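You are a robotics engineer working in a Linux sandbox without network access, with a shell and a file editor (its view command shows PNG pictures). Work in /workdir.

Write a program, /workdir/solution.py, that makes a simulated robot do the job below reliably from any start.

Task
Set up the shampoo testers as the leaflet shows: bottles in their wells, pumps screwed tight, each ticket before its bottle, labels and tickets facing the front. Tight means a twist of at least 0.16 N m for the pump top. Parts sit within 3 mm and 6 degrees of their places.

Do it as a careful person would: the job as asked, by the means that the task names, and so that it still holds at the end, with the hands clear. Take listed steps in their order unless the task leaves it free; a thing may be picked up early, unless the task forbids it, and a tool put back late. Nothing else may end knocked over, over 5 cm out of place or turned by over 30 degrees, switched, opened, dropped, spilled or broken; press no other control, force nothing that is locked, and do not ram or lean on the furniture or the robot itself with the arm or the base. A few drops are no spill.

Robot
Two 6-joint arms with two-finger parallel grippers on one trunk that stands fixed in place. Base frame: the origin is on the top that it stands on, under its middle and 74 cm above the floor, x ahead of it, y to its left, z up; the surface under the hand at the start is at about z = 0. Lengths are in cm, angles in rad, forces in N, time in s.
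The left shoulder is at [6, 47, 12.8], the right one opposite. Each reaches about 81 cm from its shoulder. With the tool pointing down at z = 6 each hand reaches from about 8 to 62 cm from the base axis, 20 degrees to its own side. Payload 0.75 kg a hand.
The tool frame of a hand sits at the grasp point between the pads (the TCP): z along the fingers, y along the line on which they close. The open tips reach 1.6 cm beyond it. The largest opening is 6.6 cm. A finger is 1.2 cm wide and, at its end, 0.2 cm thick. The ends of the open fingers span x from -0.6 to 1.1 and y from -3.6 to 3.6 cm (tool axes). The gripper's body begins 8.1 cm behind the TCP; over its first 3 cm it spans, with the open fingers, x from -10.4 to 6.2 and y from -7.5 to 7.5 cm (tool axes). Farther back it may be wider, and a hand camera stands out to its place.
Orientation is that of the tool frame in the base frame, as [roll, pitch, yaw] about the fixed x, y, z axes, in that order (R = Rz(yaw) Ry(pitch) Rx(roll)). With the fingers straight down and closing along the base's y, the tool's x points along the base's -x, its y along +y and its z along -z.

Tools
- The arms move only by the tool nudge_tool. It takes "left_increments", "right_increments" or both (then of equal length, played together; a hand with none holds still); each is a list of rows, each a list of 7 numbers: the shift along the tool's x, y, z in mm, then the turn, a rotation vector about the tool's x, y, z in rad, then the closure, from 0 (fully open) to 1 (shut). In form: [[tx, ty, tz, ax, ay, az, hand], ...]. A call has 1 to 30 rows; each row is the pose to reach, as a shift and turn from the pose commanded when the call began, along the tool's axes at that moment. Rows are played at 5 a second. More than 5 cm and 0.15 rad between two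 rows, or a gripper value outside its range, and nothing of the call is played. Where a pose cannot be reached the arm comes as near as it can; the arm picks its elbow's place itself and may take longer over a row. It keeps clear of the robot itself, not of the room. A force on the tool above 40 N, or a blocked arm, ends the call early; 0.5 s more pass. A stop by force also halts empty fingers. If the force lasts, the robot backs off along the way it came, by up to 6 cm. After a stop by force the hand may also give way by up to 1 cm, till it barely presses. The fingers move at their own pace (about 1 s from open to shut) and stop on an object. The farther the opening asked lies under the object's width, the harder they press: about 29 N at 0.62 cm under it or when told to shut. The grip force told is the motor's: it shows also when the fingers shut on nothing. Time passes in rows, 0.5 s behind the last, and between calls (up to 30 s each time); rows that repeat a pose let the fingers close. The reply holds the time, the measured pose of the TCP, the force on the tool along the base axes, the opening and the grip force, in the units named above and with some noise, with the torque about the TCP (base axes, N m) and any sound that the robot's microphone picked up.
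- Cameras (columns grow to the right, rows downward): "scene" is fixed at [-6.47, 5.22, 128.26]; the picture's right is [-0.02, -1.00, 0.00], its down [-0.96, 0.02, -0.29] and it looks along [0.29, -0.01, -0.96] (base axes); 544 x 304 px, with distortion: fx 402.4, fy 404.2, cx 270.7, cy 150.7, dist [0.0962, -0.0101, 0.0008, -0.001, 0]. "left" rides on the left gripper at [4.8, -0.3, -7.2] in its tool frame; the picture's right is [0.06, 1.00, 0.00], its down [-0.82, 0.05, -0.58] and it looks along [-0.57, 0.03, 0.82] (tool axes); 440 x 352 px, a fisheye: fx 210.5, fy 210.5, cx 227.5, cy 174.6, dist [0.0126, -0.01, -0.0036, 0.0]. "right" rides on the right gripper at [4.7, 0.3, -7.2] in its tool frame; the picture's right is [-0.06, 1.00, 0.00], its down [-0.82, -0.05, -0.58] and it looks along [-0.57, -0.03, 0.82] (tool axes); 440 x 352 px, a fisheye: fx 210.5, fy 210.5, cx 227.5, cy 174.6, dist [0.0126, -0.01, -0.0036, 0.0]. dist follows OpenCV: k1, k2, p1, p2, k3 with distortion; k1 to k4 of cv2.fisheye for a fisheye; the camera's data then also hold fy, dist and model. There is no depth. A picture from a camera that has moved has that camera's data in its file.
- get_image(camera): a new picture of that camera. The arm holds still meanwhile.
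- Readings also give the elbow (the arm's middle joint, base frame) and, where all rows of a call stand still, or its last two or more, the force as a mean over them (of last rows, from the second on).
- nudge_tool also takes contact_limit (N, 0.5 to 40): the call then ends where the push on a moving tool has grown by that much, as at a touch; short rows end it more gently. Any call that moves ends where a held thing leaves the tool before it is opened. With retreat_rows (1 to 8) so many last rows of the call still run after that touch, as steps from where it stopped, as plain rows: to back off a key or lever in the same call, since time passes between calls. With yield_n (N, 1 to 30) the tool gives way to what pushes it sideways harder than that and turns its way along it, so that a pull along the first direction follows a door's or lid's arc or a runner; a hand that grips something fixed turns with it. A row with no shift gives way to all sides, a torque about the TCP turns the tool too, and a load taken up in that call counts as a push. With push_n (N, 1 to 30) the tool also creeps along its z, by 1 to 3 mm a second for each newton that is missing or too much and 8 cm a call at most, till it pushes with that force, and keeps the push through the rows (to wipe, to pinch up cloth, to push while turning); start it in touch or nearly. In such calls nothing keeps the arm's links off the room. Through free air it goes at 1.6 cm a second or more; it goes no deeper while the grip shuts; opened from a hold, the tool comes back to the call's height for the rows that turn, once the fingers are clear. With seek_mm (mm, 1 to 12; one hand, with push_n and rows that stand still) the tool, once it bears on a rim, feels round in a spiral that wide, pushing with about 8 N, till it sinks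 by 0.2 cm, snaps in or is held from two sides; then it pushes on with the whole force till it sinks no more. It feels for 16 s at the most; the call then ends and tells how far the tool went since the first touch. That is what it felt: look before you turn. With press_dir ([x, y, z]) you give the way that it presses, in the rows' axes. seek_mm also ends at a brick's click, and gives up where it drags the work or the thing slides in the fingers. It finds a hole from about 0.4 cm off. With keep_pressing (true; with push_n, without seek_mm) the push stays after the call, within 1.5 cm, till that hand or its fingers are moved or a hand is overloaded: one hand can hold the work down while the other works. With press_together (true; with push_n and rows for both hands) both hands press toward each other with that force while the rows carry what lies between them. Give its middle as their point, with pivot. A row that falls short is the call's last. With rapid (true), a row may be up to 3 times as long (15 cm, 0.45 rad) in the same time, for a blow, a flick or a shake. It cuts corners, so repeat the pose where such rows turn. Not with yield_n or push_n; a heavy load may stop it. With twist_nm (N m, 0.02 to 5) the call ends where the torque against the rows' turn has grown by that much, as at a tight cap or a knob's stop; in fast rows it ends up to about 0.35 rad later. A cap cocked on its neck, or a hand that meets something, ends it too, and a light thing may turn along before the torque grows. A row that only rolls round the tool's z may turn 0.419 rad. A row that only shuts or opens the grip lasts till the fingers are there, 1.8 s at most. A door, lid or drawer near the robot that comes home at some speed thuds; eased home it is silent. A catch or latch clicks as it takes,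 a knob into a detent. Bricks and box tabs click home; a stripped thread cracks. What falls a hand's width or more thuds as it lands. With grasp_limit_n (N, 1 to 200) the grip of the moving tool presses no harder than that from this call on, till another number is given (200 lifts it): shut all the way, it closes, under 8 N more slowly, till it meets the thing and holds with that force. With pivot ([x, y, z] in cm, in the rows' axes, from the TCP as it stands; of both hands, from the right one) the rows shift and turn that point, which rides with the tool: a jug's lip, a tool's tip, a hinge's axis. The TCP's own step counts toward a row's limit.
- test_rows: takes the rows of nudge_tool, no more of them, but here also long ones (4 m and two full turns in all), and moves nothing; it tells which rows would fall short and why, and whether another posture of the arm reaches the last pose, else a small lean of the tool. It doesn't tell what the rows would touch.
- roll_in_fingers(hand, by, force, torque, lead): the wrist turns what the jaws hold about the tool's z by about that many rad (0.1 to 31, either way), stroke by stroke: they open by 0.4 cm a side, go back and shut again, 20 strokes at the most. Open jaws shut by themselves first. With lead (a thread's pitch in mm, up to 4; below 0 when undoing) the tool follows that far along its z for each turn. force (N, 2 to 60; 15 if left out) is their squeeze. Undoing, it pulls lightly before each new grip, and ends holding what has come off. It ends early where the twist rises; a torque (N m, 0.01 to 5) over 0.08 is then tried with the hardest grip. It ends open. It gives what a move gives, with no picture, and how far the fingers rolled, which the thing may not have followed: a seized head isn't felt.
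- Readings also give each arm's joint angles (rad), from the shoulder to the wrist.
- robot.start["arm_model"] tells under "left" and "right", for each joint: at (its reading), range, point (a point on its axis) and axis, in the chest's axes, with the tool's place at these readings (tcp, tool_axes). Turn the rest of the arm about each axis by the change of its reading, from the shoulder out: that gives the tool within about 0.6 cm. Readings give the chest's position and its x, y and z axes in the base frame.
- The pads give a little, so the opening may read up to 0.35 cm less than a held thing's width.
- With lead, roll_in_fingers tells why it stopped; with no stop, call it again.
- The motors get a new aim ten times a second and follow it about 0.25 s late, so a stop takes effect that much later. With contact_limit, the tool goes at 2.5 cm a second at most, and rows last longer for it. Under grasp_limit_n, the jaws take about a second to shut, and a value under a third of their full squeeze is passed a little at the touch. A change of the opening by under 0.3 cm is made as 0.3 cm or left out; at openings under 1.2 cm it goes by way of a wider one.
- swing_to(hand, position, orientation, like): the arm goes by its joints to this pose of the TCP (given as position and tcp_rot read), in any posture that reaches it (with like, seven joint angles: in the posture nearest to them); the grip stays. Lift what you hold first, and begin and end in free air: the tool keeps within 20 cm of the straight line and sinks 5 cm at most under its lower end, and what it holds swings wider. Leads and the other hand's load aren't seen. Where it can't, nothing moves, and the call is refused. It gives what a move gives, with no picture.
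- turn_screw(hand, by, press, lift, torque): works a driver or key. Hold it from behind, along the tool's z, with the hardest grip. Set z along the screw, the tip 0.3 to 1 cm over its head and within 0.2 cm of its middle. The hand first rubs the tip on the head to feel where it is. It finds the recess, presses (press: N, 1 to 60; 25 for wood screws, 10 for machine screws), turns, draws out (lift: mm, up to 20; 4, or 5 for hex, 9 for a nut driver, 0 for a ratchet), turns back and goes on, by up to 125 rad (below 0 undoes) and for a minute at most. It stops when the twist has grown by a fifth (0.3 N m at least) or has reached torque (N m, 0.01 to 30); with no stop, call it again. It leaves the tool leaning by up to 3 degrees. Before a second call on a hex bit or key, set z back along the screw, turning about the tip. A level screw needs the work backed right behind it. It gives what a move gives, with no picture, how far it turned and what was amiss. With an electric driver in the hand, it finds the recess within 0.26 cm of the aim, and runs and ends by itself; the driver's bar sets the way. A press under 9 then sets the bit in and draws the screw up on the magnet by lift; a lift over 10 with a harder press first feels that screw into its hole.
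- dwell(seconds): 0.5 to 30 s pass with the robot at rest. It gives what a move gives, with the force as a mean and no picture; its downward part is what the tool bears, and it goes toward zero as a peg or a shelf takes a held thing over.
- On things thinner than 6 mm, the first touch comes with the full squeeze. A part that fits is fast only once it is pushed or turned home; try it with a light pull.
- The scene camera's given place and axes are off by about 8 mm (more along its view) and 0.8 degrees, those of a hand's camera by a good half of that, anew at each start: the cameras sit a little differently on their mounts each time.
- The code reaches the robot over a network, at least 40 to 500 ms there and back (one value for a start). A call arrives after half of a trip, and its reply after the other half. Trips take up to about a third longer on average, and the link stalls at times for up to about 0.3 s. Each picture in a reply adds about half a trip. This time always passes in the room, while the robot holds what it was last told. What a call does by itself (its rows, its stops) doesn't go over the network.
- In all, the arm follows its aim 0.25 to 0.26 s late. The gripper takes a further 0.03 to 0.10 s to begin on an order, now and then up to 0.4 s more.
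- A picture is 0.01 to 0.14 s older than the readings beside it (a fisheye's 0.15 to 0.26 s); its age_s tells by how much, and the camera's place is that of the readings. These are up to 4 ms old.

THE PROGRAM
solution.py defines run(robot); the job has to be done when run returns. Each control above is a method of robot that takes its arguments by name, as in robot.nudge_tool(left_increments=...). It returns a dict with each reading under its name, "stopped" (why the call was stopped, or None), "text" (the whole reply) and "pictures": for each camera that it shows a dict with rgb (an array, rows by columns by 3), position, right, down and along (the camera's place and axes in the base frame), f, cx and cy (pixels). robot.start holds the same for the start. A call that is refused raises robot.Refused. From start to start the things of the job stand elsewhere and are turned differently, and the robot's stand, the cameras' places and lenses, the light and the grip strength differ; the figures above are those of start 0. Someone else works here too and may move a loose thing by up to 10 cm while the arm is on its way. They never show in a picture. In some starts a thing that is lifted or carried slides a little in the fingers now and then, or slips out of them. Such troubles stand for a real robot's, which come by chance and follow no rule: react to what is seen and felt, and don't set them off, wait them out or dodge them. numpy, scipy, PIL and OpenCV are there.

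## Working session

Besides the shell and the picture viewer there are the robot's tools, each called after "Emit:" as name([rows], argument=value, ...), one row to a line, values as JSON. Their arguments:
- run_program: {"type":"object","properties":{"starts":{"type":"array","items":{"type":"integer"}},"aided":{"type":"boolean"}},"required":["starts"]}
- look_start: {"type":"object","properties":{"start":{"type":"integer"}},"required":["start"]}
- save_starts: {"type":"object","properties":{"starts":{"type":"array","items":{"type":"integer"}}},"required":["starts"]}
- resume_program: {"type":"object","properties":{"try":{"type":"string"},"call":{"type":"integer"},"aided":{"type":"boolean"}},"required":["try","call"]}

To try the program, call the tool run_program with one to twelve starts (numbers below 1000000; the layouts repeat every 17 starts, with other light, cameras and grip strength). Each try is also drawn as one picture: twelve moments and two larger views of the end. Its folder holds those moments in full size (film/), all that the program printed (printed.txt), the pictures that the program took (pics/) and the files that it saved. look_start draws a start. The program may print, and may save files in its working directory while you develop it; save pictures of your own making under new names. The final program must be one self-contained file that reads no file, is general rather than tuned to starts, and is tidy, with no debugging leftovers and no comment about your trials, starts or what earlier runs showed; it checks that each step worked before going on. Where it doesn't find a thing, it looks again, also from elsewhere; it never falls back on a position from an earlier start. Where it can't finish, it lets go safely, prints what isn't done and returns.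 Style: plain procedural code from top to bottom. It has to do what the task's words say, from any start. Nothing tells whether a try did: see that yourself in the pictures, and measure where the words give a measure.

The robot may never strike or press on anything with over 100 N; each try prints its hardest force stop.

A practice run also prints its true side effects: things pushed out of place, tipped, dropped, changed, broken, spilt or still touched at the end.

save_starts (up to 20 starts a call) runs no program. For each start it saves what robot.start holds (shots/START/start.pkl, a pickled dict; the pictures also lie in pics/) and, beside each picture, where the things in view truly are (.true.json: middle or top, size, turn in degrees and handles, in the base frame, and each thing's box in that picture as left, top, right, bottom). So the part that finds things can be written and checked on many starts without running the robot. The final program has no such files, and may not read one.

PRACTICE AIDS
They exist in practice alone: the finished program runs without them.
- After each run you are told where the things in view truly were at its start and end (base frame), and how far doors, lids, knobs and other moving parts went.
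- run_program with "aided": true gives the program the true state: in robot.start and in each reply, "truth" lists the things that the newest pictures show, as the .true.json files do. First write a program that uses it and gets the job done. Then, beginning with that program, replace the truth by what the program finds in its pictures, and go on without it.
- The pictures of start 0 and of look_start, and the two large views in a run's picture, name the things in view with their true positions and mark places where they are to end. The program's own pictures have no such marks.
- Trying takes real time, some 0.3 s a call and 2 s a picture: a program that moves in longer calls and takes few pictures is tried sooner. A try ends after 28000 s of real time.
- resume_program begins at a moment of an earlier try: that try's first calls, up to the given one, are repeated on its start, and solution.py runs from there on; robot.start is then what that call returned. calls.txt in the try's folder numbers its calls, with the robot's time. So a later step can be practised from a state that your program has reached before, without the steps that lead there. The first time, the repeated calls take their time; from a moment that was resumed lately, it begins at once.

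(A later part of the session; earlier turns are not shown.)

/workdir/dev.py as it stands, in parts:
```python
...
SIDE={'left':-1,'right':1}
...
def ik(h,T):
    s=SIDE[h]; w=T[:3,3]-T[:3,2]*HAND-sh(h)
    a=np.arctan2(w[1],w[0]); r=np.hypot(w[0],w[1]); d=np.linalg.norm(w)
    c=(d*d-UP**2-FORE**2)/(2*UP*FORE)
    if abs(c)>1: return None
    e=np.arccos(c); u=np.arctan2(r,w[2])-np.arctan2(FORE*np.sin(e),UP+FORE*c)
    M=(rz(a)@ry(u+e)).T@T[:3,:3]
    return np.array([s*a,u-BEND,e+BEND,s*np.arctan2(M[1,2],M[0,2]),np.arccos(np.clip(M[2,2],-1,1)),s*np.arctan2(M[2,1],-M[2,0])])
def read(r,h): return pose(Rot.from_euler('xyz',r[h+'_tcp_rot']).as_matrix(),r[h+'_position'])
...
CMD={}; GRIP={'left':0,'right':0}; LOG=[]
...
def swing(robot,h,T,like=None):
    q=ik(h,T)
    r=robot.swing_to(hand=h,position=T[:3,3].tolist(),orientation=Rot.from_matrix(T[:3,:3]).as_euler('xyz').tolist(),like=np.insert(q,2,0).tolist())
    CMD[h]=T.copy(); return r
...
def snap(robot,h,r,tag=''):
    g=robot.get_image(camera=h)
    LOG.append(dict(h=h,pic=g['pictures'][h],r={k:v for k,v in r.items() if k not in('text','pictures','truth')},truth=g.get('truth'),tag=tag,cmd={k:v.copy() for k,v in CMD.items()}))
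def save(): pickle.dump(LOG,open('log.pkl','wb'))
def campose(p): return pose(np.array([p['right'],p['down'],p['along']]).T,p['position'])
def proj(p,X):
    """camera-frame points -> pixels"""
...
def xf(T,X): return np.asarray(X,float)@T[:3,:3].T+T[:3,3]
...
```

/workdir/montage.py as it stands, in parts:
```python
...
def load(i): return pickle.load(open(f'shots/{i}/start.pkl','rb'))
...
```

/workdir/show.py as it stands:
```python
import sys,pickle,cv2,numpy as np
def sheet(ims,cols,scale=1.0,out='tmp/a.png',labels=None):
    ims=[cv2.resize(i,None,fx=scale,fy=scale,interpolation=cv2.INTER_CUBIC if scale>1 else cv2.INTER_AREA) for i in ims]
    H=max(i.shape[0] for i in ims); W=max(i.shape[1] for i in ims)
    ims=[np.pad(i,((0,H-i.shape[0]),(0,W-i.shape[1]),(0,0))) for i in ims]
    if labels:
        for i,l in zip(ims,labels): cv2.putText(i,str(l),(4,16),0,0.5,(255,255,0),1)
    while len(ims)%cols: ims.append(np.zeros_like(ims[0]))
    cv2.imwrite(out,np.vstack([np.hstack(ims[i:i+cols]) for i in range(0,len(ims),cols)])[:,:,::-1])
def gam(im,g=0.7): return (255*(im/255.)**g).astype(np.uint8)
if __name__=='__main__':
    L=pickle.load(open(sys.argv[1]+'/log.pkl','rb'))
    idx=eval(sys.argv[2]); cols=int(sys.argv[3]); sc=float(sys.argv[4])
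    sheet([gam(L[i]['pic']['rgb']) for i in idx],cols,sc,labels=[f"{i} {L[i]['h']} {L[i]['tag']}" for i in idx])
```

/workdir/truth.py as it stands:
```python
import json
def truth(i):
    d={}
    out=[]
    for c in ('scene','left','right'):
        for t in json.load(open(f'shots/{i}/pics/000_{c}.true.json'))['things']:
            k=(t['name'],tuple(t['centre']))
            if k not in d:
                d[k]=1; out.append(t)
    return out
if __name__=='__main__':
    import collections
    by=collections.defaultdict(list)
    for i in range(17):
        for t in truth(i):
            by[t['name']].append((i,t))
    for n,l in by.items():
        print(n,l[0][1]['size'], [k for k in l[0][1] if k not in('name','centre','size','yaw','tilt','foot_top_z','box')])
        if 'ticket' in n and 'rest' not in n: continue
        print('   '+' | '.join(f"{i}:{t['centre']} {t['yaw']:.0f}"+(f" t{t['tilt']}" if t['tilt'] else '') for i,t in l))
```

View /workdir/tmp/a.png

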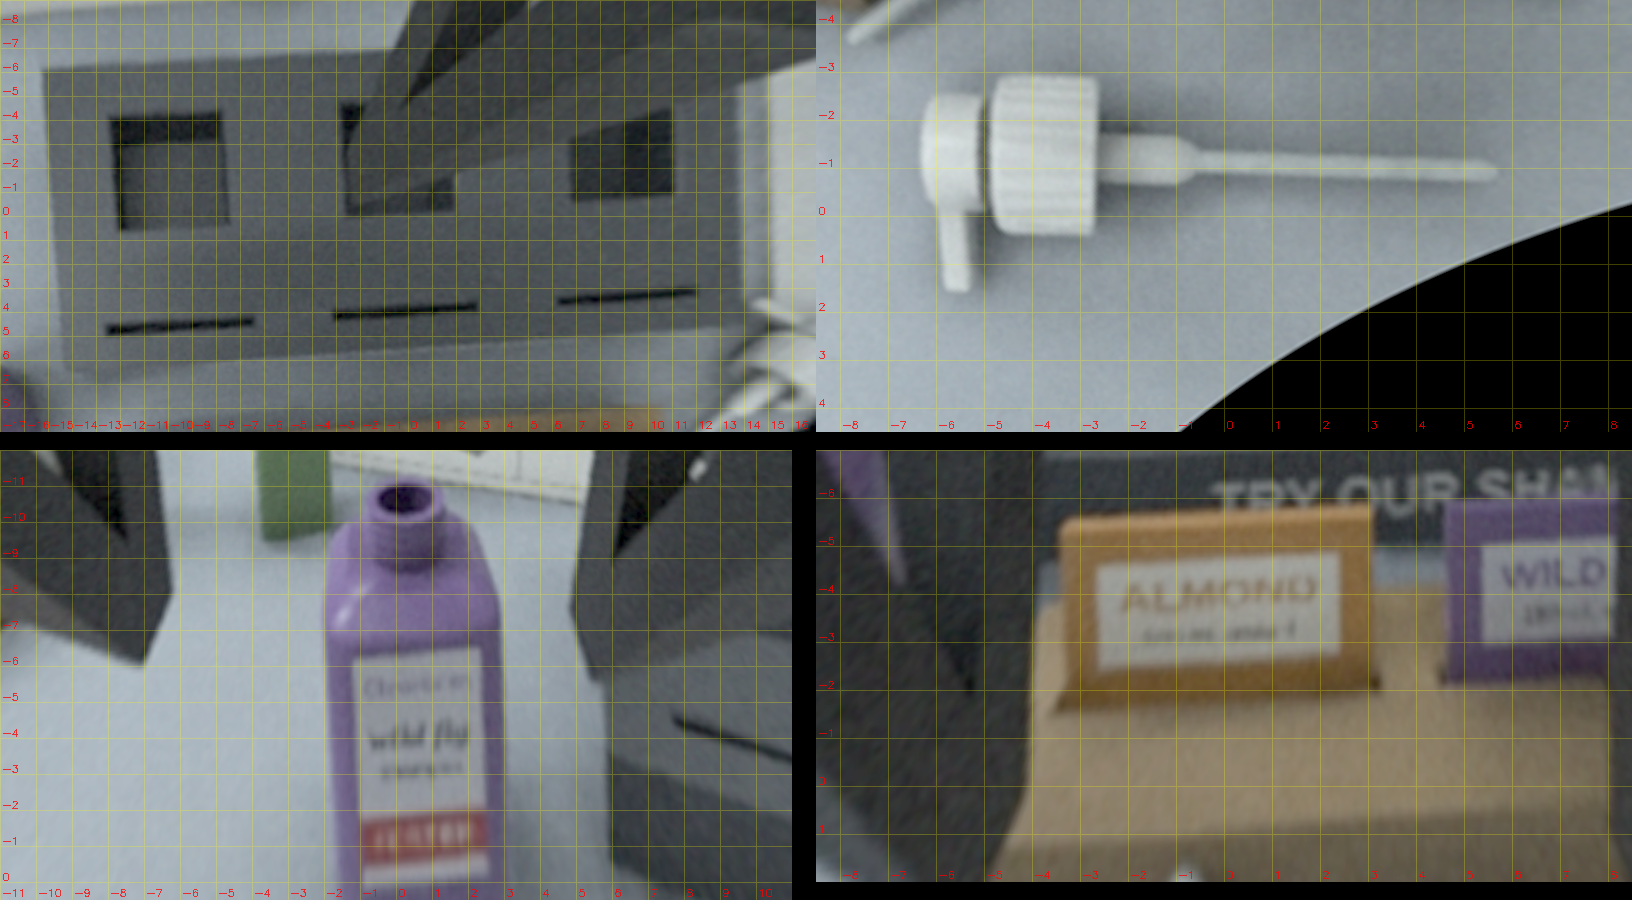

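```bash
mkdir -p /workdir/src && cd /workdir && cat > src/a_geo.py <<'EOF'
import cv2
import numpy as np
from scipy.spatial.transform import Rotation

inv = np.linalg.inv
norm = np.linalg.norm
rad = np.radians


# ---------------------------------------------------------------- poses

def rx(a):
    c, s = np.cos(a), np.sin(a)
    return np.array([[1, 0, 0], [0, c, -s], [0, s, c]])


def ry(a):
    c, s = np.cos(a), np.sin(a)
    return np.array([[c, 0, s], [0, 1, 0], [-s, 0, c]])


def rz(a):
    c, s = np.cos(a), np.sin(a)
    return np.array([[c, -s, 0], [s, c, 0], [0, 0, 1]])


def pose(R=np.eye(3), p=(0, 0, 0)):
    T = np.eye(4)
    T[:3, :3], T[:3, 3] = R, p
    return T


def shift(x=0, y=0, z=0):
    return pose(p=(x, y, z))


def flat_pose(x, y, yaw, z=0):
    return pose(rz(yaw), (x, y, z))


def apply(T, points):
    return np.asarray(points, float) @ T[:3, :3].T + T[:3, 3]


def turn(vector):
    return cv2.Rodrigues(np.asarray(vector, float))[0]


def turn_of(R):
    return Rotation.from_matrix(R[:3, :3]).as_rotvec()


def yaw_of(T):
    return np.arctan2(T[1, 0], T[0, 0])


def wrap(a):
    return (a + np.pi) % (2 * np.pi) - np.pi


def unit(v):
    return v / (norm(v, axis=-1, keepdims=True) + 1e-12)


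def step_pose(v):
    """The pose for six numbers: a shift and a rotation vector."""
    return pose(turn(v[3:]), v[:3])


def pose_step(T):
    return np.r_[T[:3, 3], turn_of(T)]


def adjoint(T):
    """Turns a small step in the frame T into one in the base frame."""
    A = np.zeros((6, 6))
    A[:3, :3] = A[3:, 3:] = T[:3, :3]
    A[:3, 3:] = np.cross(T[:3, 3], T[:3, :3].T).T
    return A


def between(A, B, s):
    return pose(A[:3, :3] @ turn(s * turn_of(A[:3, :3].T @ B[:3, :3])),
                A[:3, 3] + s * (B[:3, 3] - A[:3, 3]))


def apart(A, B):
    """Distance and angle between two poses."""
    cos = (np.trace(A[:3, :3].T @ B[:3, :3]) - 1) / 2
    return norm(A[:3, 3] - B[:3, 3]), np.arccos(np.clip(cos, -1, 1))
EOF
cat > vis0.py <<'EOF'
# prototype engine for model building
exec(open('/workdir/src/a_geo.py').read())
import pickle
from dev import proj, campose, read, joints, fk, ik
from show import sheet, gam
def ring(hx,hy,r,z,n=6,cx=0,cy=0):
    a=(np.arange(4)[:,None]+(np.arange(n)+.5)/n).ravel()*np.pi/2 if r<min(hx,hy)-1e-6 and False else None
    if r>=min(hx,hy)-1e-9:
        a=(np.arange(4*n)+.5)*np.pi/2/n; k=1/np.sqrt(np.cos(np.pi/4/n))
        return np.c_[cx+k*hx*np.cos(a),cy+k*hy*np.sin(a),np.full(len(a),z)]
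    a=(np.arange(4)[:,None]+(np.linspace(0,1,n) if n>1 else np.array([.5]))).ravel()*np.pi/2
    sx=np.repeat([1,-1,-1,1],n); sy=np.repeat([1,1,-1,-1],n)
    return np.c_[cx+sx*(hx-r)+r*np.cos(a),cy+sy*(hy-r)+r*np.sin(a),np.full(len(a),z)]
def circ(r,z): return ring(r,r,r,z)
def rect(hx,hy,z,cx=0,cy=0): return ring(hx,hy,0,z,1,cx,cy)
COUNTS={}
def samples(key,a,b,n1,n2,inward,feat,painted):
    L=norm(b-a,axis=1)
    if key not in COUNTS: COUNTS[key]=np.maximum(1,np.round(L/0.3)).astype(int)
    n=COUNTS[key]; i=np.repeat(np.arange(len(a)),n); s=(np.arange(n.sum())-np.repeat(np.cumsum(n)-n,n)+.5)/n[i]
    return dict(p=a[i]+(b-a)[i]*s[:,None],t=unit(b-a)[i],n1=n1[i],n2=n2[i],inward=inward[i],len=(L/n)[i],feat=np.tile(feat,(len(i),1)),painted=np.full(len(i),painted))
def loft(key,rings,feat,T=np.eye(4)):
    V=apply(T,np.array(rings)); W=np.roll(V,-1,1); M=V.shape[1]
    side=unit(np.cross(W[1:]-V[:-1],V[1:]-W[:-1]))
    N=np.concatenate([np.tile(-T[:3,2],(1,M,1)),side,np.tile(T[:3,2],(1,M,1))])
    f=lambda *x: np.concatenate([y.reshape(-1,3) for y in x])
    a,b,n1,n2=f(V,V[:-1]),f(W,V[1:]),f(N[:-1],np.roll(side,1,1)),f(N[1:],side)
    n=f(side,N[0,:1],N[-1,:1]); d=(f(V)@n.T).max(0)
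    e=samples(key,a,b,n1,n2,-unit(n1+n2),feat,False); e['planes']=np.c_[n,d]; return e
def mark(key,V,feat,T=np.eye(4)):
    V=apply(T,V); W=np.roll(V,-1,0); n=np.tile(T[:3,2],(len(V),1))
    return samples(key,V,W,n,n,unit(np.cross(n,W-V)),feat,True)
def model(parts):
    m={k:np.concatenate([p[k] for p in parts]) for k in parts[0] if k!='planes'}
    m['solids']=[p['planes'] for p in parts if 'planes' in p]; return m
LIGHT=np.ones(3)/3; DARK=-LIGHT
HUE={'fig':np.array([.4,-1,.6]),'olive':np.array([-.2,1,-.8]),'almond':np.array([.8,0,-.8])}
FRONT=lambda y: pose(rx(np.pi/2),(0,y,0))
PAR=dict(wx=9.5,wy=2.0,ww=2.3,sy=-4.3,sl=3.08,sw=0.21,
  br=0.7,bz=7.7,bz2=8.2,bh2=2.05,sz=9.1,nr=1.1,bore=0.78,lw=1.7,l0=2.2,l1=7.3,
  tube=0.22,cz0=-3.0,cz1=-2.5,cr=0.48,colr=1.55,col=2.0,h0=2.2,h1=3.35,hr=1.2,nz=2.85,nw=0.3,nh=0.3,tip=-8.1,
  tw=2.4,t0=2.5,t1=4.5,rx=7.5,rl=3.15,rw=0.2)
def build(P=PAR):
    g=type('o',(),P); M={}
    M['stand']=model([loft('s',[rect(14.5,6.2,0),rect(14.5,6.2,3.4)],DARK)]+[mark('w',rect(g.ww,g.ww,3.4,k*g.wx,g.wy),DARK) for k in(-1,0,1)]+[mark('sl',rect(g.sl,g.sw,3.4,k*g.wx,g.sy),DARK) for k in(-1,0,1)])
    for n,c in HUE.items():
        M[n]=model([loft('b',[ring(2.1,2.1,g.br-.1,0),ring(2.2,2.2,g.br,0.15),ring(2.2,2.2,g.br,g.bz),ring(g.bh2,g.bh2,g.br+.1,g.bz2),ring(1.2,1.2,1.15,g.sz)],c),loft('n',[circ(g.nr,g.sz),circ(g.nr,10.5)],c),
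           mark('bore',circ(g.bore,10.5),DARK),mark('lab',rect(g.lw,(g.l1-g.l0)/2,0,0,(g.l0+g.l1)/2),LIGHT-c*.5,FRONT(-2.21))])
        M[n+'_t']=model([loft('t',[rect(3,.15,0),rect(3,.15,5.2)],c),mark('tl',rect(g.tw,(g.t1-g.t0)/2,0,0,(g.t0+g.t1)/2),LIGHT-c*.5,FRONT(-.16))])
    W=LIGHT+np.array([1,0,-1.])
    M['pump']=model([loft('p1',[circ(g.tube*.6,g.tip),circ(g.tube,g.tip+.15),circ(g.tube,g.cz0+.1)],W),loft('p2',[circ(g.tube,g.cz0+1),circ(g.cr,g.cz1+1),circ(g.cr,0.05)],W),
        loft('p3',[circ(g.colr,0),circ(g.colr,g.col-.12),circ(g.colr-.12,g.col)],W),loft('p4',[circ(g.hr,g.h0),circ(g.hr,g.h1-.2),circ(g.hr-.2,g.h1)],W),
        loft('p5',[ring(g.nw,g.nh,.2,1,3),ring(g.nw,g.nh,.2,3.05,3)],W,pose(rx(np.pi/2),(0,0,g.nz)))])
    M['rest']=model([loft('r',[rect(12,2,0),rect(12,2,2.2)],HUE['almond'])])
    return M
def hidden(X,eye,solids):
    out=np.zeros(len(X),bool)
    for pl in solids:
        a=pl[:,:3]@eye-pl[:,3]+0.02; b=X@pl[:,:3].T-pl[:,3]+0.02
        with np.errstate(all='ignore'): t=a/(a-b)
        lo=np.where((a>0)&(b<=0),t,0).max(1); hi=np.where((a<=0)&(b>0),t,1).min(1)
        out|=(lo<hi)&~((a>0)&(b>0)).any(1)
    return out
def finger_mask(p,h,opening):
    Cn=nominal(h); m=np.ones(p['rgb'].shape[:2],np.uint8)
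    for s in(-1,1):
        V=[]
        for z,hx,y0,y1 in FING: V.append([(-hx,y0,z),(hx,y0,z),(hx,y1,z),(-hx,y1,z)])
        V=np.array(V,float); V[...,1]=s*(V[...,1]+opening/2)
        for k in range(len(V)-1):
            for j in range(6):
                Q=np.r_[V[k]+(V[k+1]-V[k])*j/6,V[k]+(V[k+1]-V[k])*(j+1)/6]
                uv=proj(p,apply(inv(Cn),Q)); cv2.fillConvexPoly(m,cv2.convexHull(uv.astype(np.int32)),0)
    yy,xx=np.indices(m.shape); m[np.hypot(xx-p['cx'],yy-p['cy'])>228]=0
    return cv2.erode(m,np.ones((7,7),np.uint8))
FING=[(1.6,.5,0,.25),(-1,1.35,0,1.3),(-4.3,2.7,0,2.45),(-5.6,2.7,0,2.6),(-8,2,0,2.6)]
def nominal(h):
    s=1 if h=='left' else -1
    R=np.array([[.06*s,.998,0],[-.817,.049*s,-.575],[-.574,.034*s,.818]]).T
    u,_,v=np.linalg.svd(R); return pose(u@v,[4.73,-.27*s,-7.12])
def prep(e):
    p=e['pic']; im=p['rgb'].astype(np.float32); m=finger_mask(p,e['h'],e['r'][e['h']+'_opening'])
    px=im[m>0]; px=px[px.mean(1)>np.median(px.mean(1))]; w=np.median(px/px.mean(1,keepdims=True),0)
    e['img']=cv2.GaussianBlur(im/w/np.median(px.mean(1)),(0,0),0.7); e['mask']=m; e['C']=campose(p)
    u,_,v=np.linalg.svd(e['C'][:3,:3]); e['C'][:3,:3]=u@v; e['C0']=e['C'].copy(); return e
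def visible(e,name,objs,M):
    key,T=objs[name]; m=M[key]; eye=apply(inv(T),e['C'][:3,3]); v=unit(eye-m['p'])
    f1,f2=(v*m['n1']).sum(1),(v*m['n2']).sum(1)
    i=np.flatnonzero(np.where(m['painted'],f1>0.2,f1*f2<0))
    X=apply(T,m['p'][i]); Xc=apply(inv(e['C']),X); uv=proj(e['pic'],Xc); H,W=e['mask'].shape
    ok=(uv[:,0]>3)&(uv[:,0]<W-4)&(uv[:,1]>3)&(uv[:,1]<H-4)&(Xc[:,2]>0.5)
    ok[ok]=e['mask'][uv[ok,1].astype(int),uv[ok,0].astype(int)]>0
    i,X=i[ok],X[ok]
    if not len(i): return i
    # not hidden; outlines must also be free of the thing itself behind them
    Xo=m['p'][i]-0.03*m['inward'][i]*~m['painted'][i,None]
    far=np.where(m['painted'][i,None],Xo,Xo+unit(Xo-eye)*40)
    bad=hidden(far,eye,m['solids'])
    for n2,(k2,T2) in objs.items():
        if n2!=name: bad|=hidden(apply(inv(T2),X),apply(inv(T2),e['C'][:3,3]),M[k2]['solids'])
    return i[~bad]
def geom(e,T,m,i):
    A=inv(e['C'])@T; X=apply(A,m['p'][i]); uv=proj(e['pic'],X)
    G=np.stack([(proj(e['pic'],X+d*.01)-uv)*100 for d in np.eye(3)],-1)
    t=np.einsum('nij,nj->ni',G,m['t'][i]@A[:3,:3].T); L=norm(t,axis=1)*m['len'][i]; t=unit(t); n=np.c_[-t[:,1],t[:,0]]
    n*=np.sign(np.einsum('ni,nij,nj->n',n,G,m['inward'][i]@A[:3,:3].T))[:,None]
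    g=np.einsum('ni,nij->nj',n,G)@e['C'][:3,:3].T; Xw=apply(T,m['p'][i])
    return uv,t,n,L,np.c_[g,np.cross(Xw,g)]
def search(e,uv,t,n,feat,R):
    st=.5 if R<8 else 1.; s=np.arange(-R-1,R+1+.01,st)
    pr=0
    for k in(-1.5,0,1.5):
        q=(uv[:,None]+n[:,None]*s[None,:,None]+k*t[:,None]).astype(np.float32)
        pr=pr+cv2.remap(e['img'],q[...,0],q[...,1],cv2.INTER_LINEAR,borderMode=cv2.BORDER_REPLICATE)/3
    q=(uv[:,None]+n[:,None]*s[None,:,None]).astype(np.float32)
    ok=cv2.remap(e['mask'],q[...,0],q[...,1],cv2.INTER_NEAREST)>0
    F=np.einsum('nsc,nc->ns',pr,feat); d=(F[:,2:]-F[:,:-2])/(2*st); B=pr.mean(2)[:,1:-1]+.25; s=s[1:-1]
    pk=(d[:,1:-1]>=d[:,:-2])&(d[:,1:-1]>d[:,2:])&ok[:,2:-2]
    r=np.maximum(d/B,0)[:,1:-1]; sc=pk*r/(r+.06)*np.exp(-.5*(s[1:-1]/(.8*R))**2)
    j=sc.argmax(1); k=np.arange(len(j)); a,b,c=d[k,j],d[k,j+1],d[k,j+2]
    off=s[j+1]+st*np.clip(.5*(a-c)/np.minimum(a-2*b+c,-1e-9),-.5,.5); rr=r[k,j]*pk[k,j]
    return off,rr**2/(rr**2+.025**2)
def overlay(e,objs,M,scale=2):
    im=cv2.resize(gam(e['pic']['rgb']),None,fx=scale,fy=scale,interpolation=cv2.INTER_CUBIC)
    for n,(k,T) in objs.items():
        i=visible(e,n,objs,M)
        for u in proj(e['pic'],apply(inv(e['C'])@T,M[k]['p'][i])): cv2.circle(im,tuple(np.round((u+.5)*scale-.5).astype(int)),1 if scale>2 else 0,(255,0,0),-1)
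    return im
def truth_objs(tr):
    o={}
    for t in tr:
        n=t['name']; c=t['centre']; y=rad(t['yaw']); hue=[k for k in HUE if k in n]
        if n=='tester stand': o['stand']=('stand',flat_pose(c[0],c[1],y))
        elif n=='ticket rest': o['rest']=('rest',flat_pose(c[0],c[1],y))
        elif hue and 'tester' in n: o[hue[0]]=(hue[0],flat_pose(c[0],c[1],y))
        elif hue: o[hue[0]+'_t']=(hue[0]+'_t',flat_pose(c[0],c[1],y,.5))
    return o
def coarse(e,objs,M):
    U=[];N=[];F=[];L=[];TT=[]
    for n,(k,T) in objs.items():
        i=visible(e,n,objs,M)
        if len(i): uv,t,nn,l,J=geom(e,T,M[k],i); U.append(apply(T,M[k]['p'][i]));N.append(nn);F.append(M[k]['feat'][i]);L.append(l)
    U,N,F,L=map(np.concatenate,(U,N,F,L))
    im=cv2.GaussianBlur(e['img'],(0,0),1.5); B=im.mean(2,keepdims=True)+.25
    gx=cv2.Sobel(im,-1,1,0)/8/B*e['mask'][...,None]; gy=cv2.Sobel(im,-1,0,1)/8/B*e['mask'][...,None]
    Xc=apply(inv(e['C']),U); best=(-1,None); rng=np.random.default_rng(0); mean=np.zeros(6); sd=np.array([.4,.4,.4,.04,.04,.035])
    for it in range(5):
        S=mean+sd*rng.normal(size=(1200 if it==0 else 300,6)); Rm=Rotation.from_rotvec(S[:,3:]).as_matrix()
        uv=proj(e['pic'],(Xc[None,::2]-S[:,None,:3])@Rm).astype(np.float32)
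        r=np.einsum('snc,nc->sn',cv2.remap(gx,uv[...,0],uv[...,1],1)*N[None,::2,0,None]+cv2.remap(gy,uv[...,0],uv[...,1],1)*N[None,::2,1,None],F[::2])
        sc=(r/(abs(r)+.04))@L[::2]; j=sc.argmax()
        if sc[j]>best[0]: best=(sc[j],S[j])
        mean=best[1]; sd=sd*.6
    e['C']=e['C']@step_pose(best[1])
def fit_cam(e,objs,M,Rs=(8,6,4,3,2,2)):
    for R in Rs:
        H=np.diag(1/np.array([1,1,1,.1,.1,.1])**2); g=-H@pose_step(inv(e['C0'])@e['C']); tot=0; good=0; Js=[];rs=[];ws=[]
        for n,(k,T) in objs.items():
            i=visible(e,n,objs,M)
            if not len(i): continue
            uv,t,nn,l,J=geom(e,T,M[k],i); off,c=search(e,uv,t,nn,M[k]['feat'][i],R)
            Js.append(-J@adjoint(e['C'])); rs.append(off); ws.append(c*np.minimum(l,4)/4); tot+=np.minimum(l,4).sum()/4
        J,r,w=map(np.concatenate,(Js,rs,ws)); d=np.zeros(6)
        for _ in range(4):
            ww=w/(1+((r-J@d)/(R/4))**2); d=np.linalg.solve(H+J.T@(J*ww[:,None]),g+J.T@(ww*r))
        e['C']=e['C']@step_pose(d)
    e['H']=J.T@(J*ww[:,None]); return (w*(abs(r-J@d)<1)).sum()/tot, tot
EOF
cat > t1.py <<'EOF'
from vis0 import *
from truth import truth
import time
L=pickle.load(open('runs/006_start0/log.pkl','rb'))[:23]
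M=build(); objs=truth_objs(truth(0))
for k,e in enumerate(L):
    prep(e); t=time.time()
    coarse(e,objs,M); q=fit_cam(e,objs,M)
    Tn=inv(nominal(e['h'])); D=pose_step(inv(e['C0']@Tn)@e['C']@Tn)
    print(k,e['h'],np.round(q,2),D[:3].round(2),np.degrees(D[3:]).round(1),round(time.time()-t,2))
sheet([overlay(L[i],objs,M) for i in (2,4,8,11)],2,1)
pickle.dump([e['C'] for e in L],open('tmp/C006.pkl','wb'))
EOF
python3 t1.py
```

```text
0 left [  0.55 476.98] [-0.34  0.11  0.14] [0.9 2.3 4.2] 0.23
1 left [4.3000e-01 4.5042e+02] [-0.43  0.07  0.14] [0.7 2.3 4.1] 0.16
2 left [4.2000e-01 5.2593e+02] [-0.36  0.41  0.44] [-0.7  1.5  3.6] 0.16
3 left [4.9000e-01 5.0144e+02] [-0.18  0.45  0.28] [-0.4  2.2  3.5] 0.19
4 left [  0.56 518.  ] [-0.98  0.23  0.07] [1.4 3.4 4. ] 0.16
5 left [  0.57 387.01] [-0.81  0.34  0.39] [0.5 1.7 3.5] 0.09
6 left [  0.59 515.14] [-0.89  0.19 -0.07] [1.4 4.  3.8] 0.13
7 left [  0.68 456.55] [-0.58  0.79  0.14] [2.9 2.6 2.7] 0.11
8 left [4.9000e-01 6.2278e+02] [-0.51  0.19  0.08] [0.5 2.8 3.8] 0.17
9 left [  0.6 376.8] [-0.26  0.3   0.06] [0.1 2.  3.3] 0.12
10 left [  0.57 415.8 ] [-0.14  0.12 -0.27] [2.9 0.9 3.6] 0.11
11 left [5.5000e-01 5.7412e+02] [-0.18  0.24  0.05] [2.  1.3 4. ] 0.19
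12 left [  0.63 441.89] [-0.17 -0.    0.11] [2.2 0.8 4. ] 0.2
13 left [  0.58 240.08] [-0.28 -0.33  0.13] [2.1 1.5 4.6] 0.16
14 right [  0.59 264.61] [0.21 0.28 0.16] [ 0.7  0.5 -1.3] 0.12
15 right [ 0.58 66.18] [ 0.85  0.53 -0.6 ] [-1.5  2.4  0.6] 0.04
16 right [ 0.64 92.47] [ 1.06 -0.74 -0.68] [ 0.2  2.  -2.8] 0.04
17 right [  0.61 145.13] [0.99 0.45 0.28] [ 0.1  1.2 -1. ] 0.11
18 right [  0.57 405.7 ] [0.6  0.15 0.08] [ 0.3  1.2 -1.2] 0.15
19 right [  0.6  228.15] [-0.32  0.58 -1.  ] [ 2.7  3.5 -1.3] 0.1
20 right [  0.65 222.23] [-0.02  0.28 -0.65] [ 1.4  1.1 -1.2] 0.08
21 right [  0.67 240.47] [-0.2   1.49  0.18] [ 4.3  0.4 -0.6] 0.07
22 right [  0.49 201.16] [-0.39  0.06  0.7 ] [-1.7  0.1 -1.5] 0.14
```

View /workdir/tmp/a.png

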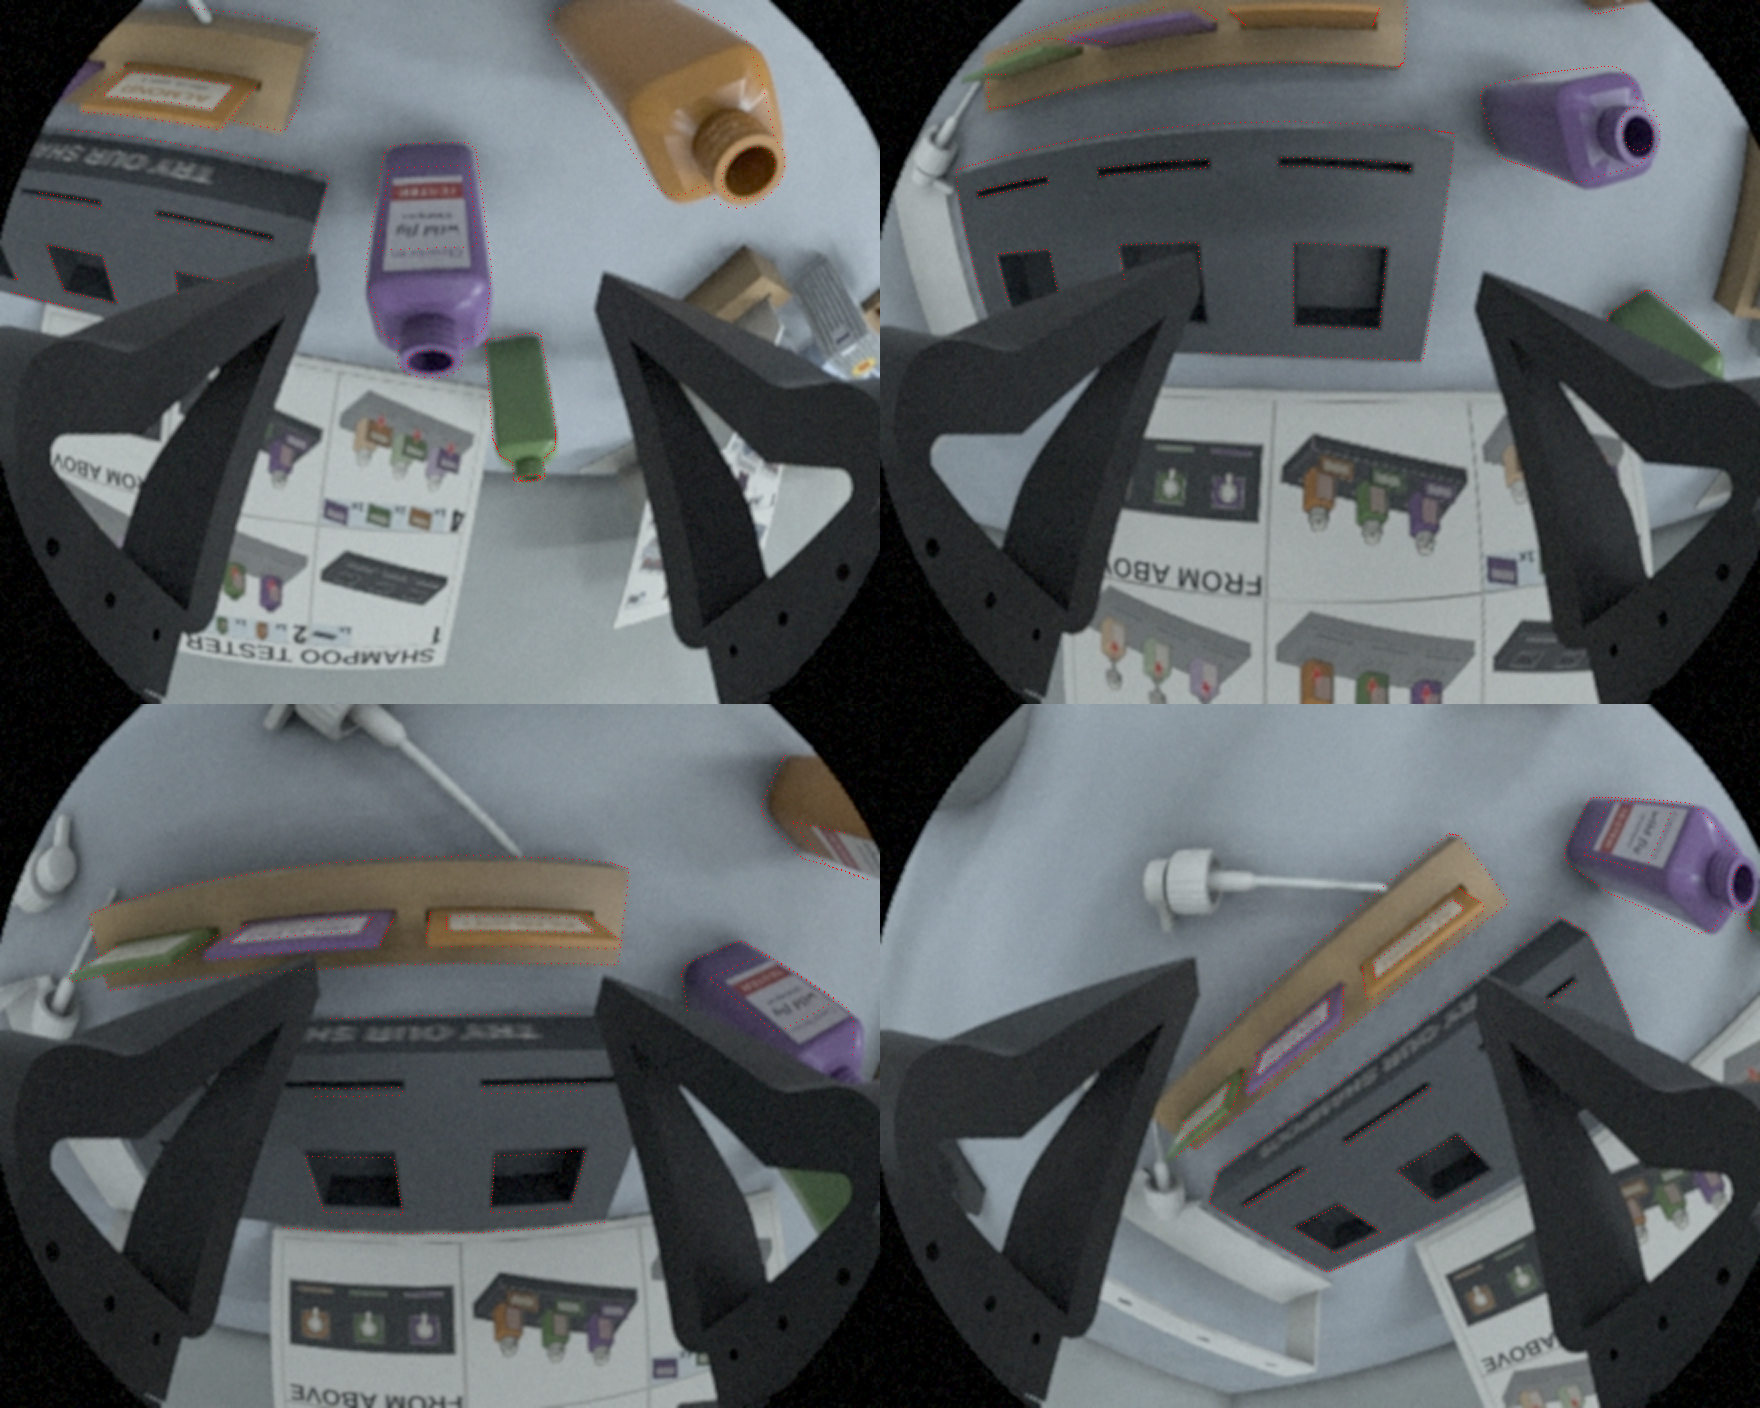

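```bash
cd /workdir && cat > solution.py <<'EOF'
import sys; sys.path.insert(0,'/workdir')
from dev import *
def T(p,yaw=0,pitch=0,roll=0): return pose(rz(np.radians(yaw))@ry(np.pi-np.radians(pitch))@rz(np.radians(roll)),p)
def run(robot):
    rng=np.random.default_rng(1)
    CMD.clear(); LOG.clear()
    for h,s in SIDE.items(): r=swing(robot,h,T([20,-45*s,26]))
    g=robot.get_image(camera='scene'); LOG.append(dict(h='scene',pic=g['pictures']['scene'],truth=g['truth'],tag='scene'))
    st=[t for t in g['truth'] if t['name']=='tester stand'][0]['centre']
    for h,s in SIDE.items():
        P=[]
        while len(P)<22:
            aim=np.array([st[0]-6+rng.uniform(-7,7),st[1]+rng.uniform(-14,14),2])
            R=rz(rng.uniform(-3,3))@ry(np.pi-rng.uniform(0,.8))@rz(rng.uniform(-3.14,3.14))
            d=R@np.array([-.25,0,.97]); c=aim-d*rng.uniform(20,34); p=c-R@[4.7,0,-7.1]
            X=pose(R,p); q=ik(h,X)
            pts=xf(X,[[0,0,1.6],[-13,0,-9],[6,0,-7],[0,8,-8],[0,-8,-8],[0,0,-20]])
            if q is None or q[2]<.45 or abs(q[3])>1.3 or q[4]<.4 or q[4]>2.1 or abs(q[5])>2.9 or pts[:,2].min()<15 or pts[:,0].max()>50 or np.hypot(pts[:,0],pts[:,1]).min()<16: continue
            P.append((q[5],X))
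        for _,X in sorted(P,key=lambda a:a[0]):
            try:
                r=swing(robot,h,X)
            except robot.Refused as e: print(e); continue
            r=robot.dwell(seconds=0.5); snap(robot,h,r,'cal')
        r=swing(robot,h,T([20,-45*s,26]))
    save()
EOF
```

```text
(no output)
```

Emit:
run_program(starts=[2,8,13], aided=true)

```text
start 2: the program ran to its end; ended at 150 s after 137 calls; force stops 0; side effects: none; picture: runs/008_start2/film.png
truly, at the start (base frame, cm): tester stand middle [37.8, 9.2, 1.7], turned -88.0 degrees; wild fig tester middle [37.7, 35.6, 5.3], turned -89.0 degrees; wild fig ticket middle [18.3, 15.7, 3.1], turned -64.0 degrees; olive leaf tester middle [45.0, 34.4, 5.3], turned -54.0 degrees; olive leaf ticket middle [21.6, 8.9, 3.1], turned -64.0 degrees; almond tester middle [28.5, 33.4, 5.3], turned 23.0 degrees; almond ticket middle [15.1, 22.4, 3.1], turned -64.0 degrees; pump top middle [6.2, -15.9, 1.3], turned 20.0 degrees; pump top middle [15.0, 8.0, 1.3], turned -127.0 degrees; pump top middle [35.6, -15.4, 1.7], turned -97.0 degrees; lane divider middle [36.5, 47.0, 5.9], turned 0.0 degrees; pump holder middle [26.3, -15.9, 4.9], turned -104.0 degrees; ticket rest middle [18.4, 15.7, 1.1], turned -64.0 degrees; divider rest middle [36.5, 47.0, 1.5], turned 0.0 degrees; new bud box middle [36.8, 58.2, 3.8], turned -93.0 degrees; new bud box middle [28.0, 58.2, 3.8], turned 86.0 degrees
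truly, at the end (base frame, cm): tester stand middle [37.8, 9.2, 1.7], turned -88.0 degrees; wild fig tester middle [37.7, 35.6, 5.3], turned -89.0 degrees; wild fig ticket middle [18.3, 15.7, 3.1], turned -64.0 degrees; olive leaf tester middle [45.0, 34.4, 5.3], turned -54.0 degrees; olive leaf ticket middle [21.6, 8.9, 3.1], turned -64.0 degrees; almond tester middle [28.5, 33.4, 5.3], turned 23.0 degrees; almond ticket middle [15.1, 22.4, 3.1], turned -64.0 degrees; pump top middle [6.2, -15.9, 1.3], turned 20.0 degrees; pump top middle [15.0, 8.0, 1.3], turned -127.0 degrees; pump top middle [35.6, -15.4, 1.7], turned -97.0 degrees; lane divider middle [36.5, 47.0, 5.9], turned 0.0 degrees; new bud box middle [28.0, 58.2, 3.8], turned 86.0 degrees; divider rest middle [36.5, 47.0, 1.5], turned 0.0 degrees; new bud box middle [36.8, 58.2, 3.8], turned -93.0 degrees; new bud box middle [45.6, 58.2, 3.8], turned -82.0 degrees; pump holder middle [26.3, -15.9, 4.9], turned -104.0 degrees

start 8: the program ran to its end; ended at 161 s after 137 calls; force stops 0; side effects: none; picture: runs/008_start8/film.png
truly, at the start (base frame, cm): tester stand middle [34.8, 10.4, 1.7], turned -85.0 degrees; wild fig tester middle [33.8, 36.8, 5.3], turned -95.0 degrees; wild fig ticket middle [21.4, 6.4, 3.1], turned -95.0 degrees; olive leaf tester middle [45.5, 34.5, 5.3], turned -135.0 degrees; olive leaf ticket middle [20.7, -1.1, 3.1], turned -95.0 degrees; almond tester middle [20.8, 28.7, 5.3], turned 118.0 degrees; almond ticket middle [22.0, 13.9, 3.1], turned -95.0 degrees; pump top middle [28.8, -19.1, 1.3], turned -95.0 degrees; pump top middle [37.7, -8.6, 1.8], turned -51.0 degrees; pump top middle [45.0, -17.1, 1.3], turned 11.0 degrees;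 pump holder middle [37.7, -12.9, 4.9], turned -85.0 degrees; ticket rest middle [21.4, 6.4, 1.1], turned -95.0 degrees; leaflet middle [65.5, 9.8, 13.3], turned -86.0 degrees; lane divider middle [36.5, 47.0, 5.9], turned 0.0 degrees; divider rest middle [36.5, 47.0, 1.5], turned 0.0 degrees
truly, at the end (base frame, cm): tester stand middle [34.8, 10.4, 1.7], turned -85.0 degrees; wild fig tester middle [33.8, 36.8, 5.3], turned -95.0 degrees; wild fig ticket middle [21.4, 6.4, 3.1], turned -95.0 degrees; olive leaf tester middle [45.5, 34.5, 5.3], turned -135.0 degrees; olive leaf ticket middle [20.7, -1.1, 3.1], turned -95.0 degrees; almond tester middle [20.8, 28.7, 5.3], turned 118.0 degrees; almond ticket middle [22.0, 13.9, 3.1], turned -95.0 degrees; pump top middle [28.8, -19.1, 1.3], turned -95.0 degrees; pump top middle [37.7, -8.6, 1.8], turned -51.0 degrees; pump top middle [45.0, -17.1, 1.3], turned 11.0 degrees; new bud box middle [28.0, 58.2, 3.8], turned 86.0 degrees; lane divider middle [36.5, 47.0, 5.9], turned 0.0 degrees; divider rest middle [36.5, 47.0, 1.5], turned 0.0 degrees; new bud box middle [36.8, 58.2, 3.8], turned -93.0 degrees; new bud box middle [45.6, 58.2, 3.8], turned -82.0 degrees; pump holder middle [37.7, -12.9, 4.9], turned -85.0 degrees

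start 13: the program ran to its end; ended at 128 s after 137 calls; force stops 0; side effects: none; picture: runs/008_start13/film.png
truly, at the start (base frame, cm): tester stand middle [33.6, 9.9, 1.7], turned -90.0 degrees; wild fig tester middle [36.8, 31.3, 5.3], turned -51.0 degrees; wild fig ticket middle [19.9, 9.9, 3.1], turned -92.0 degrees; olive leaf tester middle [44.7, 30.6, 5.3], turned -36.0 degrees; olive leaf ticket middle [19.6, 2.4, 3.1], turned -92.0 degrees; almond tester middle [26.0, 38.7, 5.3], turned 74.0 degrees; almond ticket middle [20.2, 17.4, 3.1], turned -92.0 degrees; pump top middle [25.9, -12.6, 1.3], turned -33.0 degrees; pump top middle [28.0, -23.8, 0.8], turned -154.0 degrees; pump top middle [48.6, -6.5, 1.3], turned 51.0 degrees; pump holder middle [37.3, -15.3, 4.9], turned -90.0 degrees; ticket rest middle [19.9, 9.9, 1.1], turned -92.0 degrees; lane divider middle [36.5, 47.0, 5.9], turned 0.0 degrees; divider rest middle [36.5, 47.0, 1.5], turned 0.0 degrees; leaflet middle [64.2, 8.1, 13.3], turned -90.0 degrees; new bud box middle [36.8, 58.2, 3.8], turned -93.0 degrees
truly, at the end (base frame, cm): tester stand middle [33.6, 9.9, 1.7], turned -90.0 degrees; wild fig tester middle [36.8, 31.3, 5.3], turned -51.0 degrees; wild fig ticket middle [19.9, 9.9, 3.1], turned -92.0 degrees; olive leaf tester middle [44.7, 30.6, 5.3], turned -36.0 degrees; olive leaf ticket middle [19.6, 2.4, 3.1], turned -92.0 degrees; almond tester middle [26.0, 38.7, 5.3], turned 74.0 degrees; almond ticket middle [20.2, 17.4, 3.1], turned -92.0 degrees; pump top middle [25.9, -12.6, 1.3], turned -33.0 degrees; pump top middle [28.0, -23.8, 0.8], turned -154.0 degrees; pump top middle [48.6, -6.5, 1.3], turned 51.0 degrees; lane divider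 middle [36.5, 47.0, 5.9], turned 0.0 degrees; new bud box middle [28.0, 58.2, 3.8], turned 86.0 degrees; divider rest middle [36.5, 47.0, 1.5], turned 0.0 degrees; new bud box middle [36.8, 58.2, 3.8], turned -93.0 degrees; new bud box middle [45.6, 58.2, 3.8], turned -82.0 degrees; pump holder middle [37.3, -15.3, 4.9], turned -90.0 degrees
```

```bash
cd /workdir && cat > t2.py <<'EOF'
from vis0 import *
from truth import truth
np.set_printoptions(linewidth=200,suppress=True,precision=2)
import vis0
PAR.update(l0=2.8,l1=7.7,bz=8.0,bz2=8.4,rhw=1.9,rhl=12,rh=2.2,bh=2.2,shx=14.5,shy=6.2,sh=3.4,nt=10.5)
def build(P=PAR):
    g=type('o',(),P); M={}
    M['stand']=model([loft('s',[rect(g.shx,g.shy,0),rect(g.shx,g.shy,g.sh)],DARK)]+[mark('w',rect(g.ww,g.ww,g.sh,k*g.wx,g.wy),DARK) for k in(-1,0,1)]+[mark('sl',rect(g.sl,g.sw,g.sh,k*g.wx,g.sy),DARK) for k in(-1,0,1)])
    for n,c in HUE.items():
        M[n]=model([loft('b',[ring(g.bh-.1,g.bh-.1,g.br-.1,0),ring(g.bh,g.bh,g.br,0.15),ring(g.bh,g.bh,g.br,g.bz),ring(g.bh2,g.bh2,g.br+.1,g.bz2),ring(1.2,1.2,1.15,g.sz)],c),loft('n',[circ(g.nr,g.sz),circ(g.nr,g.nt)],c),
           mark('bore',circ(g.bore,g.nt),DARK),mark('lab',rect(g.lw,(g.l1-g.l0)/2,0,0,(g.l0+g.l1)/2),-c,FRONT(-g.bh-.01))])
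        M[n+'_t']=model([loft('t',[rect(3,.15,0),rect(3,.15,5.2)],c),mark('tl',rect(g.tw,(g.t1-g.t0)/2,0,0,(g.t0+g.t1)/2),LIGHT-c*.5,FRONT(-.16))])
    M['rest']=model([loft('r',[rect(g.rhl,g.rhw,0),rect(g.rhl,g.rhw,g.rh)],HUE['almond'])])
    return M
def ba(sets,free,P,build,Rs):
    for R in Rs:
        M=build(P); Md={k:build({**P,k:P[k]+.01}) for k in free}
        idx={}; n=len(free)
        for s,(L,objs) in enumerate(sets):
            for k in range(len(L)): idx[s,k]=n; n+=6
            for o in objs: idx[s,o]=n; n+=6
        H=np.zeros((n,n)); g=np.zeros(n); H[range(len(free)),range(len(free))]=1/.3**2; good=tot=0
        for s,(L,objs) in enumerate(sets):
            for o in objs:
                j=idx[s,o]; sd=np.array([.1,.1,1e-3,1e-4,1e-4,.01]) if o!='stand' else np.full(6,1e-4)
                if o.endswith('_t'): sd[3]=.01
                if o.startswith('pump'): sd=np.array([1,1,1,.1,.1,.3])
                H[j:j+6,j:j+6]+=np.diag(1/sd**2)
            for k,e in enumerate(L):
                j=idx[s,k]; H[j:j+6,j:j+6]+=np.diag(1/np.array([1,1,1,.1,.1,.1])**2); e['q']=[0,1e-9]; e['H']=np.zeros((6,6))
                for o,(key,T) in objs.items():
                    i=visible(e,o,objs,M)
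                    if not len(i): continue
                    m=M[key]; uv,t,nn,l,J=geom(e,T,m,i); r,c=search(e,uv,t,nn,m['feat'][i],R)
                    Jp=np.stack([(((Md[f][key]['p'][i]-m['p'][i])@T[:3,:3].T)*J[:,:3]).sum(1)*100 for f in free],1)
                    JJ=np.c_[Jp,-J@adjoint(e['C']),J@adjoint(T)]; w=c*np.minimum(l,4)/4/(1+(r/(R/3))**2)
                    ii=np.r_[0:len(free),j:j+6,idx[s,o]:idx[s,o]+6]
                    H[np.ix_(ii,ii)]+=JJ.T@(JJ*w[:,None]); g[ii]+=JJ.T@(w*r)
                    Jc=-J@adjoint(e['C']); e['H']+=Jc.T@(Jc*w[:,None])
                    e['q'][0]+=(c*np.minimum(l,4)*(abs(r)<.7)).sum(); e['q'][1]+=np.minimum(l,4).sum()
                good+=e['q'][0]; tot+=e['q'][1]
        d=np.linalg.solve(H,g)*1.3
        for f,x in zip(free,d): P[f]+=x
        for s,(L,objs) in enumerate(sets):
            for k,e in enumerate(L): e['C']=e['C']@step_pose(d[idx[s,k]:][:6])
            for o,(key,T) in objs.items(): objs[o]=(key,T@step_pose(d[idx[s,o]:][:6]))
        print(R,round(good/tot,3),flush=True)
    print({f:round(float(P[f]),2) for f in free})
if __name__=='__main__':
    M=build(); sets=[]
    for run,st in (('006_start0',0),('008_start2',2),('008_start8',8),('008_start13',13)):
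        L=[e for e in pickle.load(open(f'runs/{run}/log.pkl','rb')) if e['tag'] not in('scene','grip')]; objs=truth_objs(truth(st)); K=[]
        for e in L:
            prep(e); coarse(e,objs,M); q=fit_cam(e,objs,M)
            if q[0]>.35 and q[1]>150: K.append(e)
        print(run,len(L),len(K)); sets.append((K,objs))
    free='wx wy ww sy sl sw br bz bz2 bh2 sz nr bore lw l0 l1 tw t0 t1 rhw rhl rh bh shx shy sh nt'.split()
    ba(sets,free,PAR,build,[4,4,3,3,3,2,2,2,2,2])
    pickle.dump((sets,PAR),open('tmp/ba.pkl','wb'))
    M=build(PAR); L,objs=sets[0]
    sheet([overlay(L[i],objs,M,3)[:600,200:1080] for i in (2,4,9,10)],2,1)
EOF
time python3 t2.py
```

```text
006_start0 24 20
008_start2 44 44
008_start8 44 44
008_start13 44 44
4 0.503
4 0.753
3 0.775
3 0.778
3 0.779
2 0.78
2 0.78
2 0.78
2 0.78
2 0.78
{'wx': 9.74, 'wy': 1.81, 'ww': 2.42, 'sy': -4.74, 'sl': 3.22, 'sw': 0.24, 'br': 1.01, 'bz': 8.62, 'bz2': 8.81, 'bh2': 2.13, 'sz': 9.81, 'nr': 1.1, 'bore': 0.77, 'lw': 1.44, 'l0': 2.95, 'l1': 8.48, 'tw': 2.39, 't0': 2.39, 't1': 4.49, 'rhw': 1.99, 'rhl': 12.25, 'rh': 2.13, 'bh': 2.2, 'shx': 14.87, 'shy': 6.36, 'sh': 3.25, 'nt': 10.64}
real	0m54.315s
user	1m4.181s
sys	0m3.038s
```

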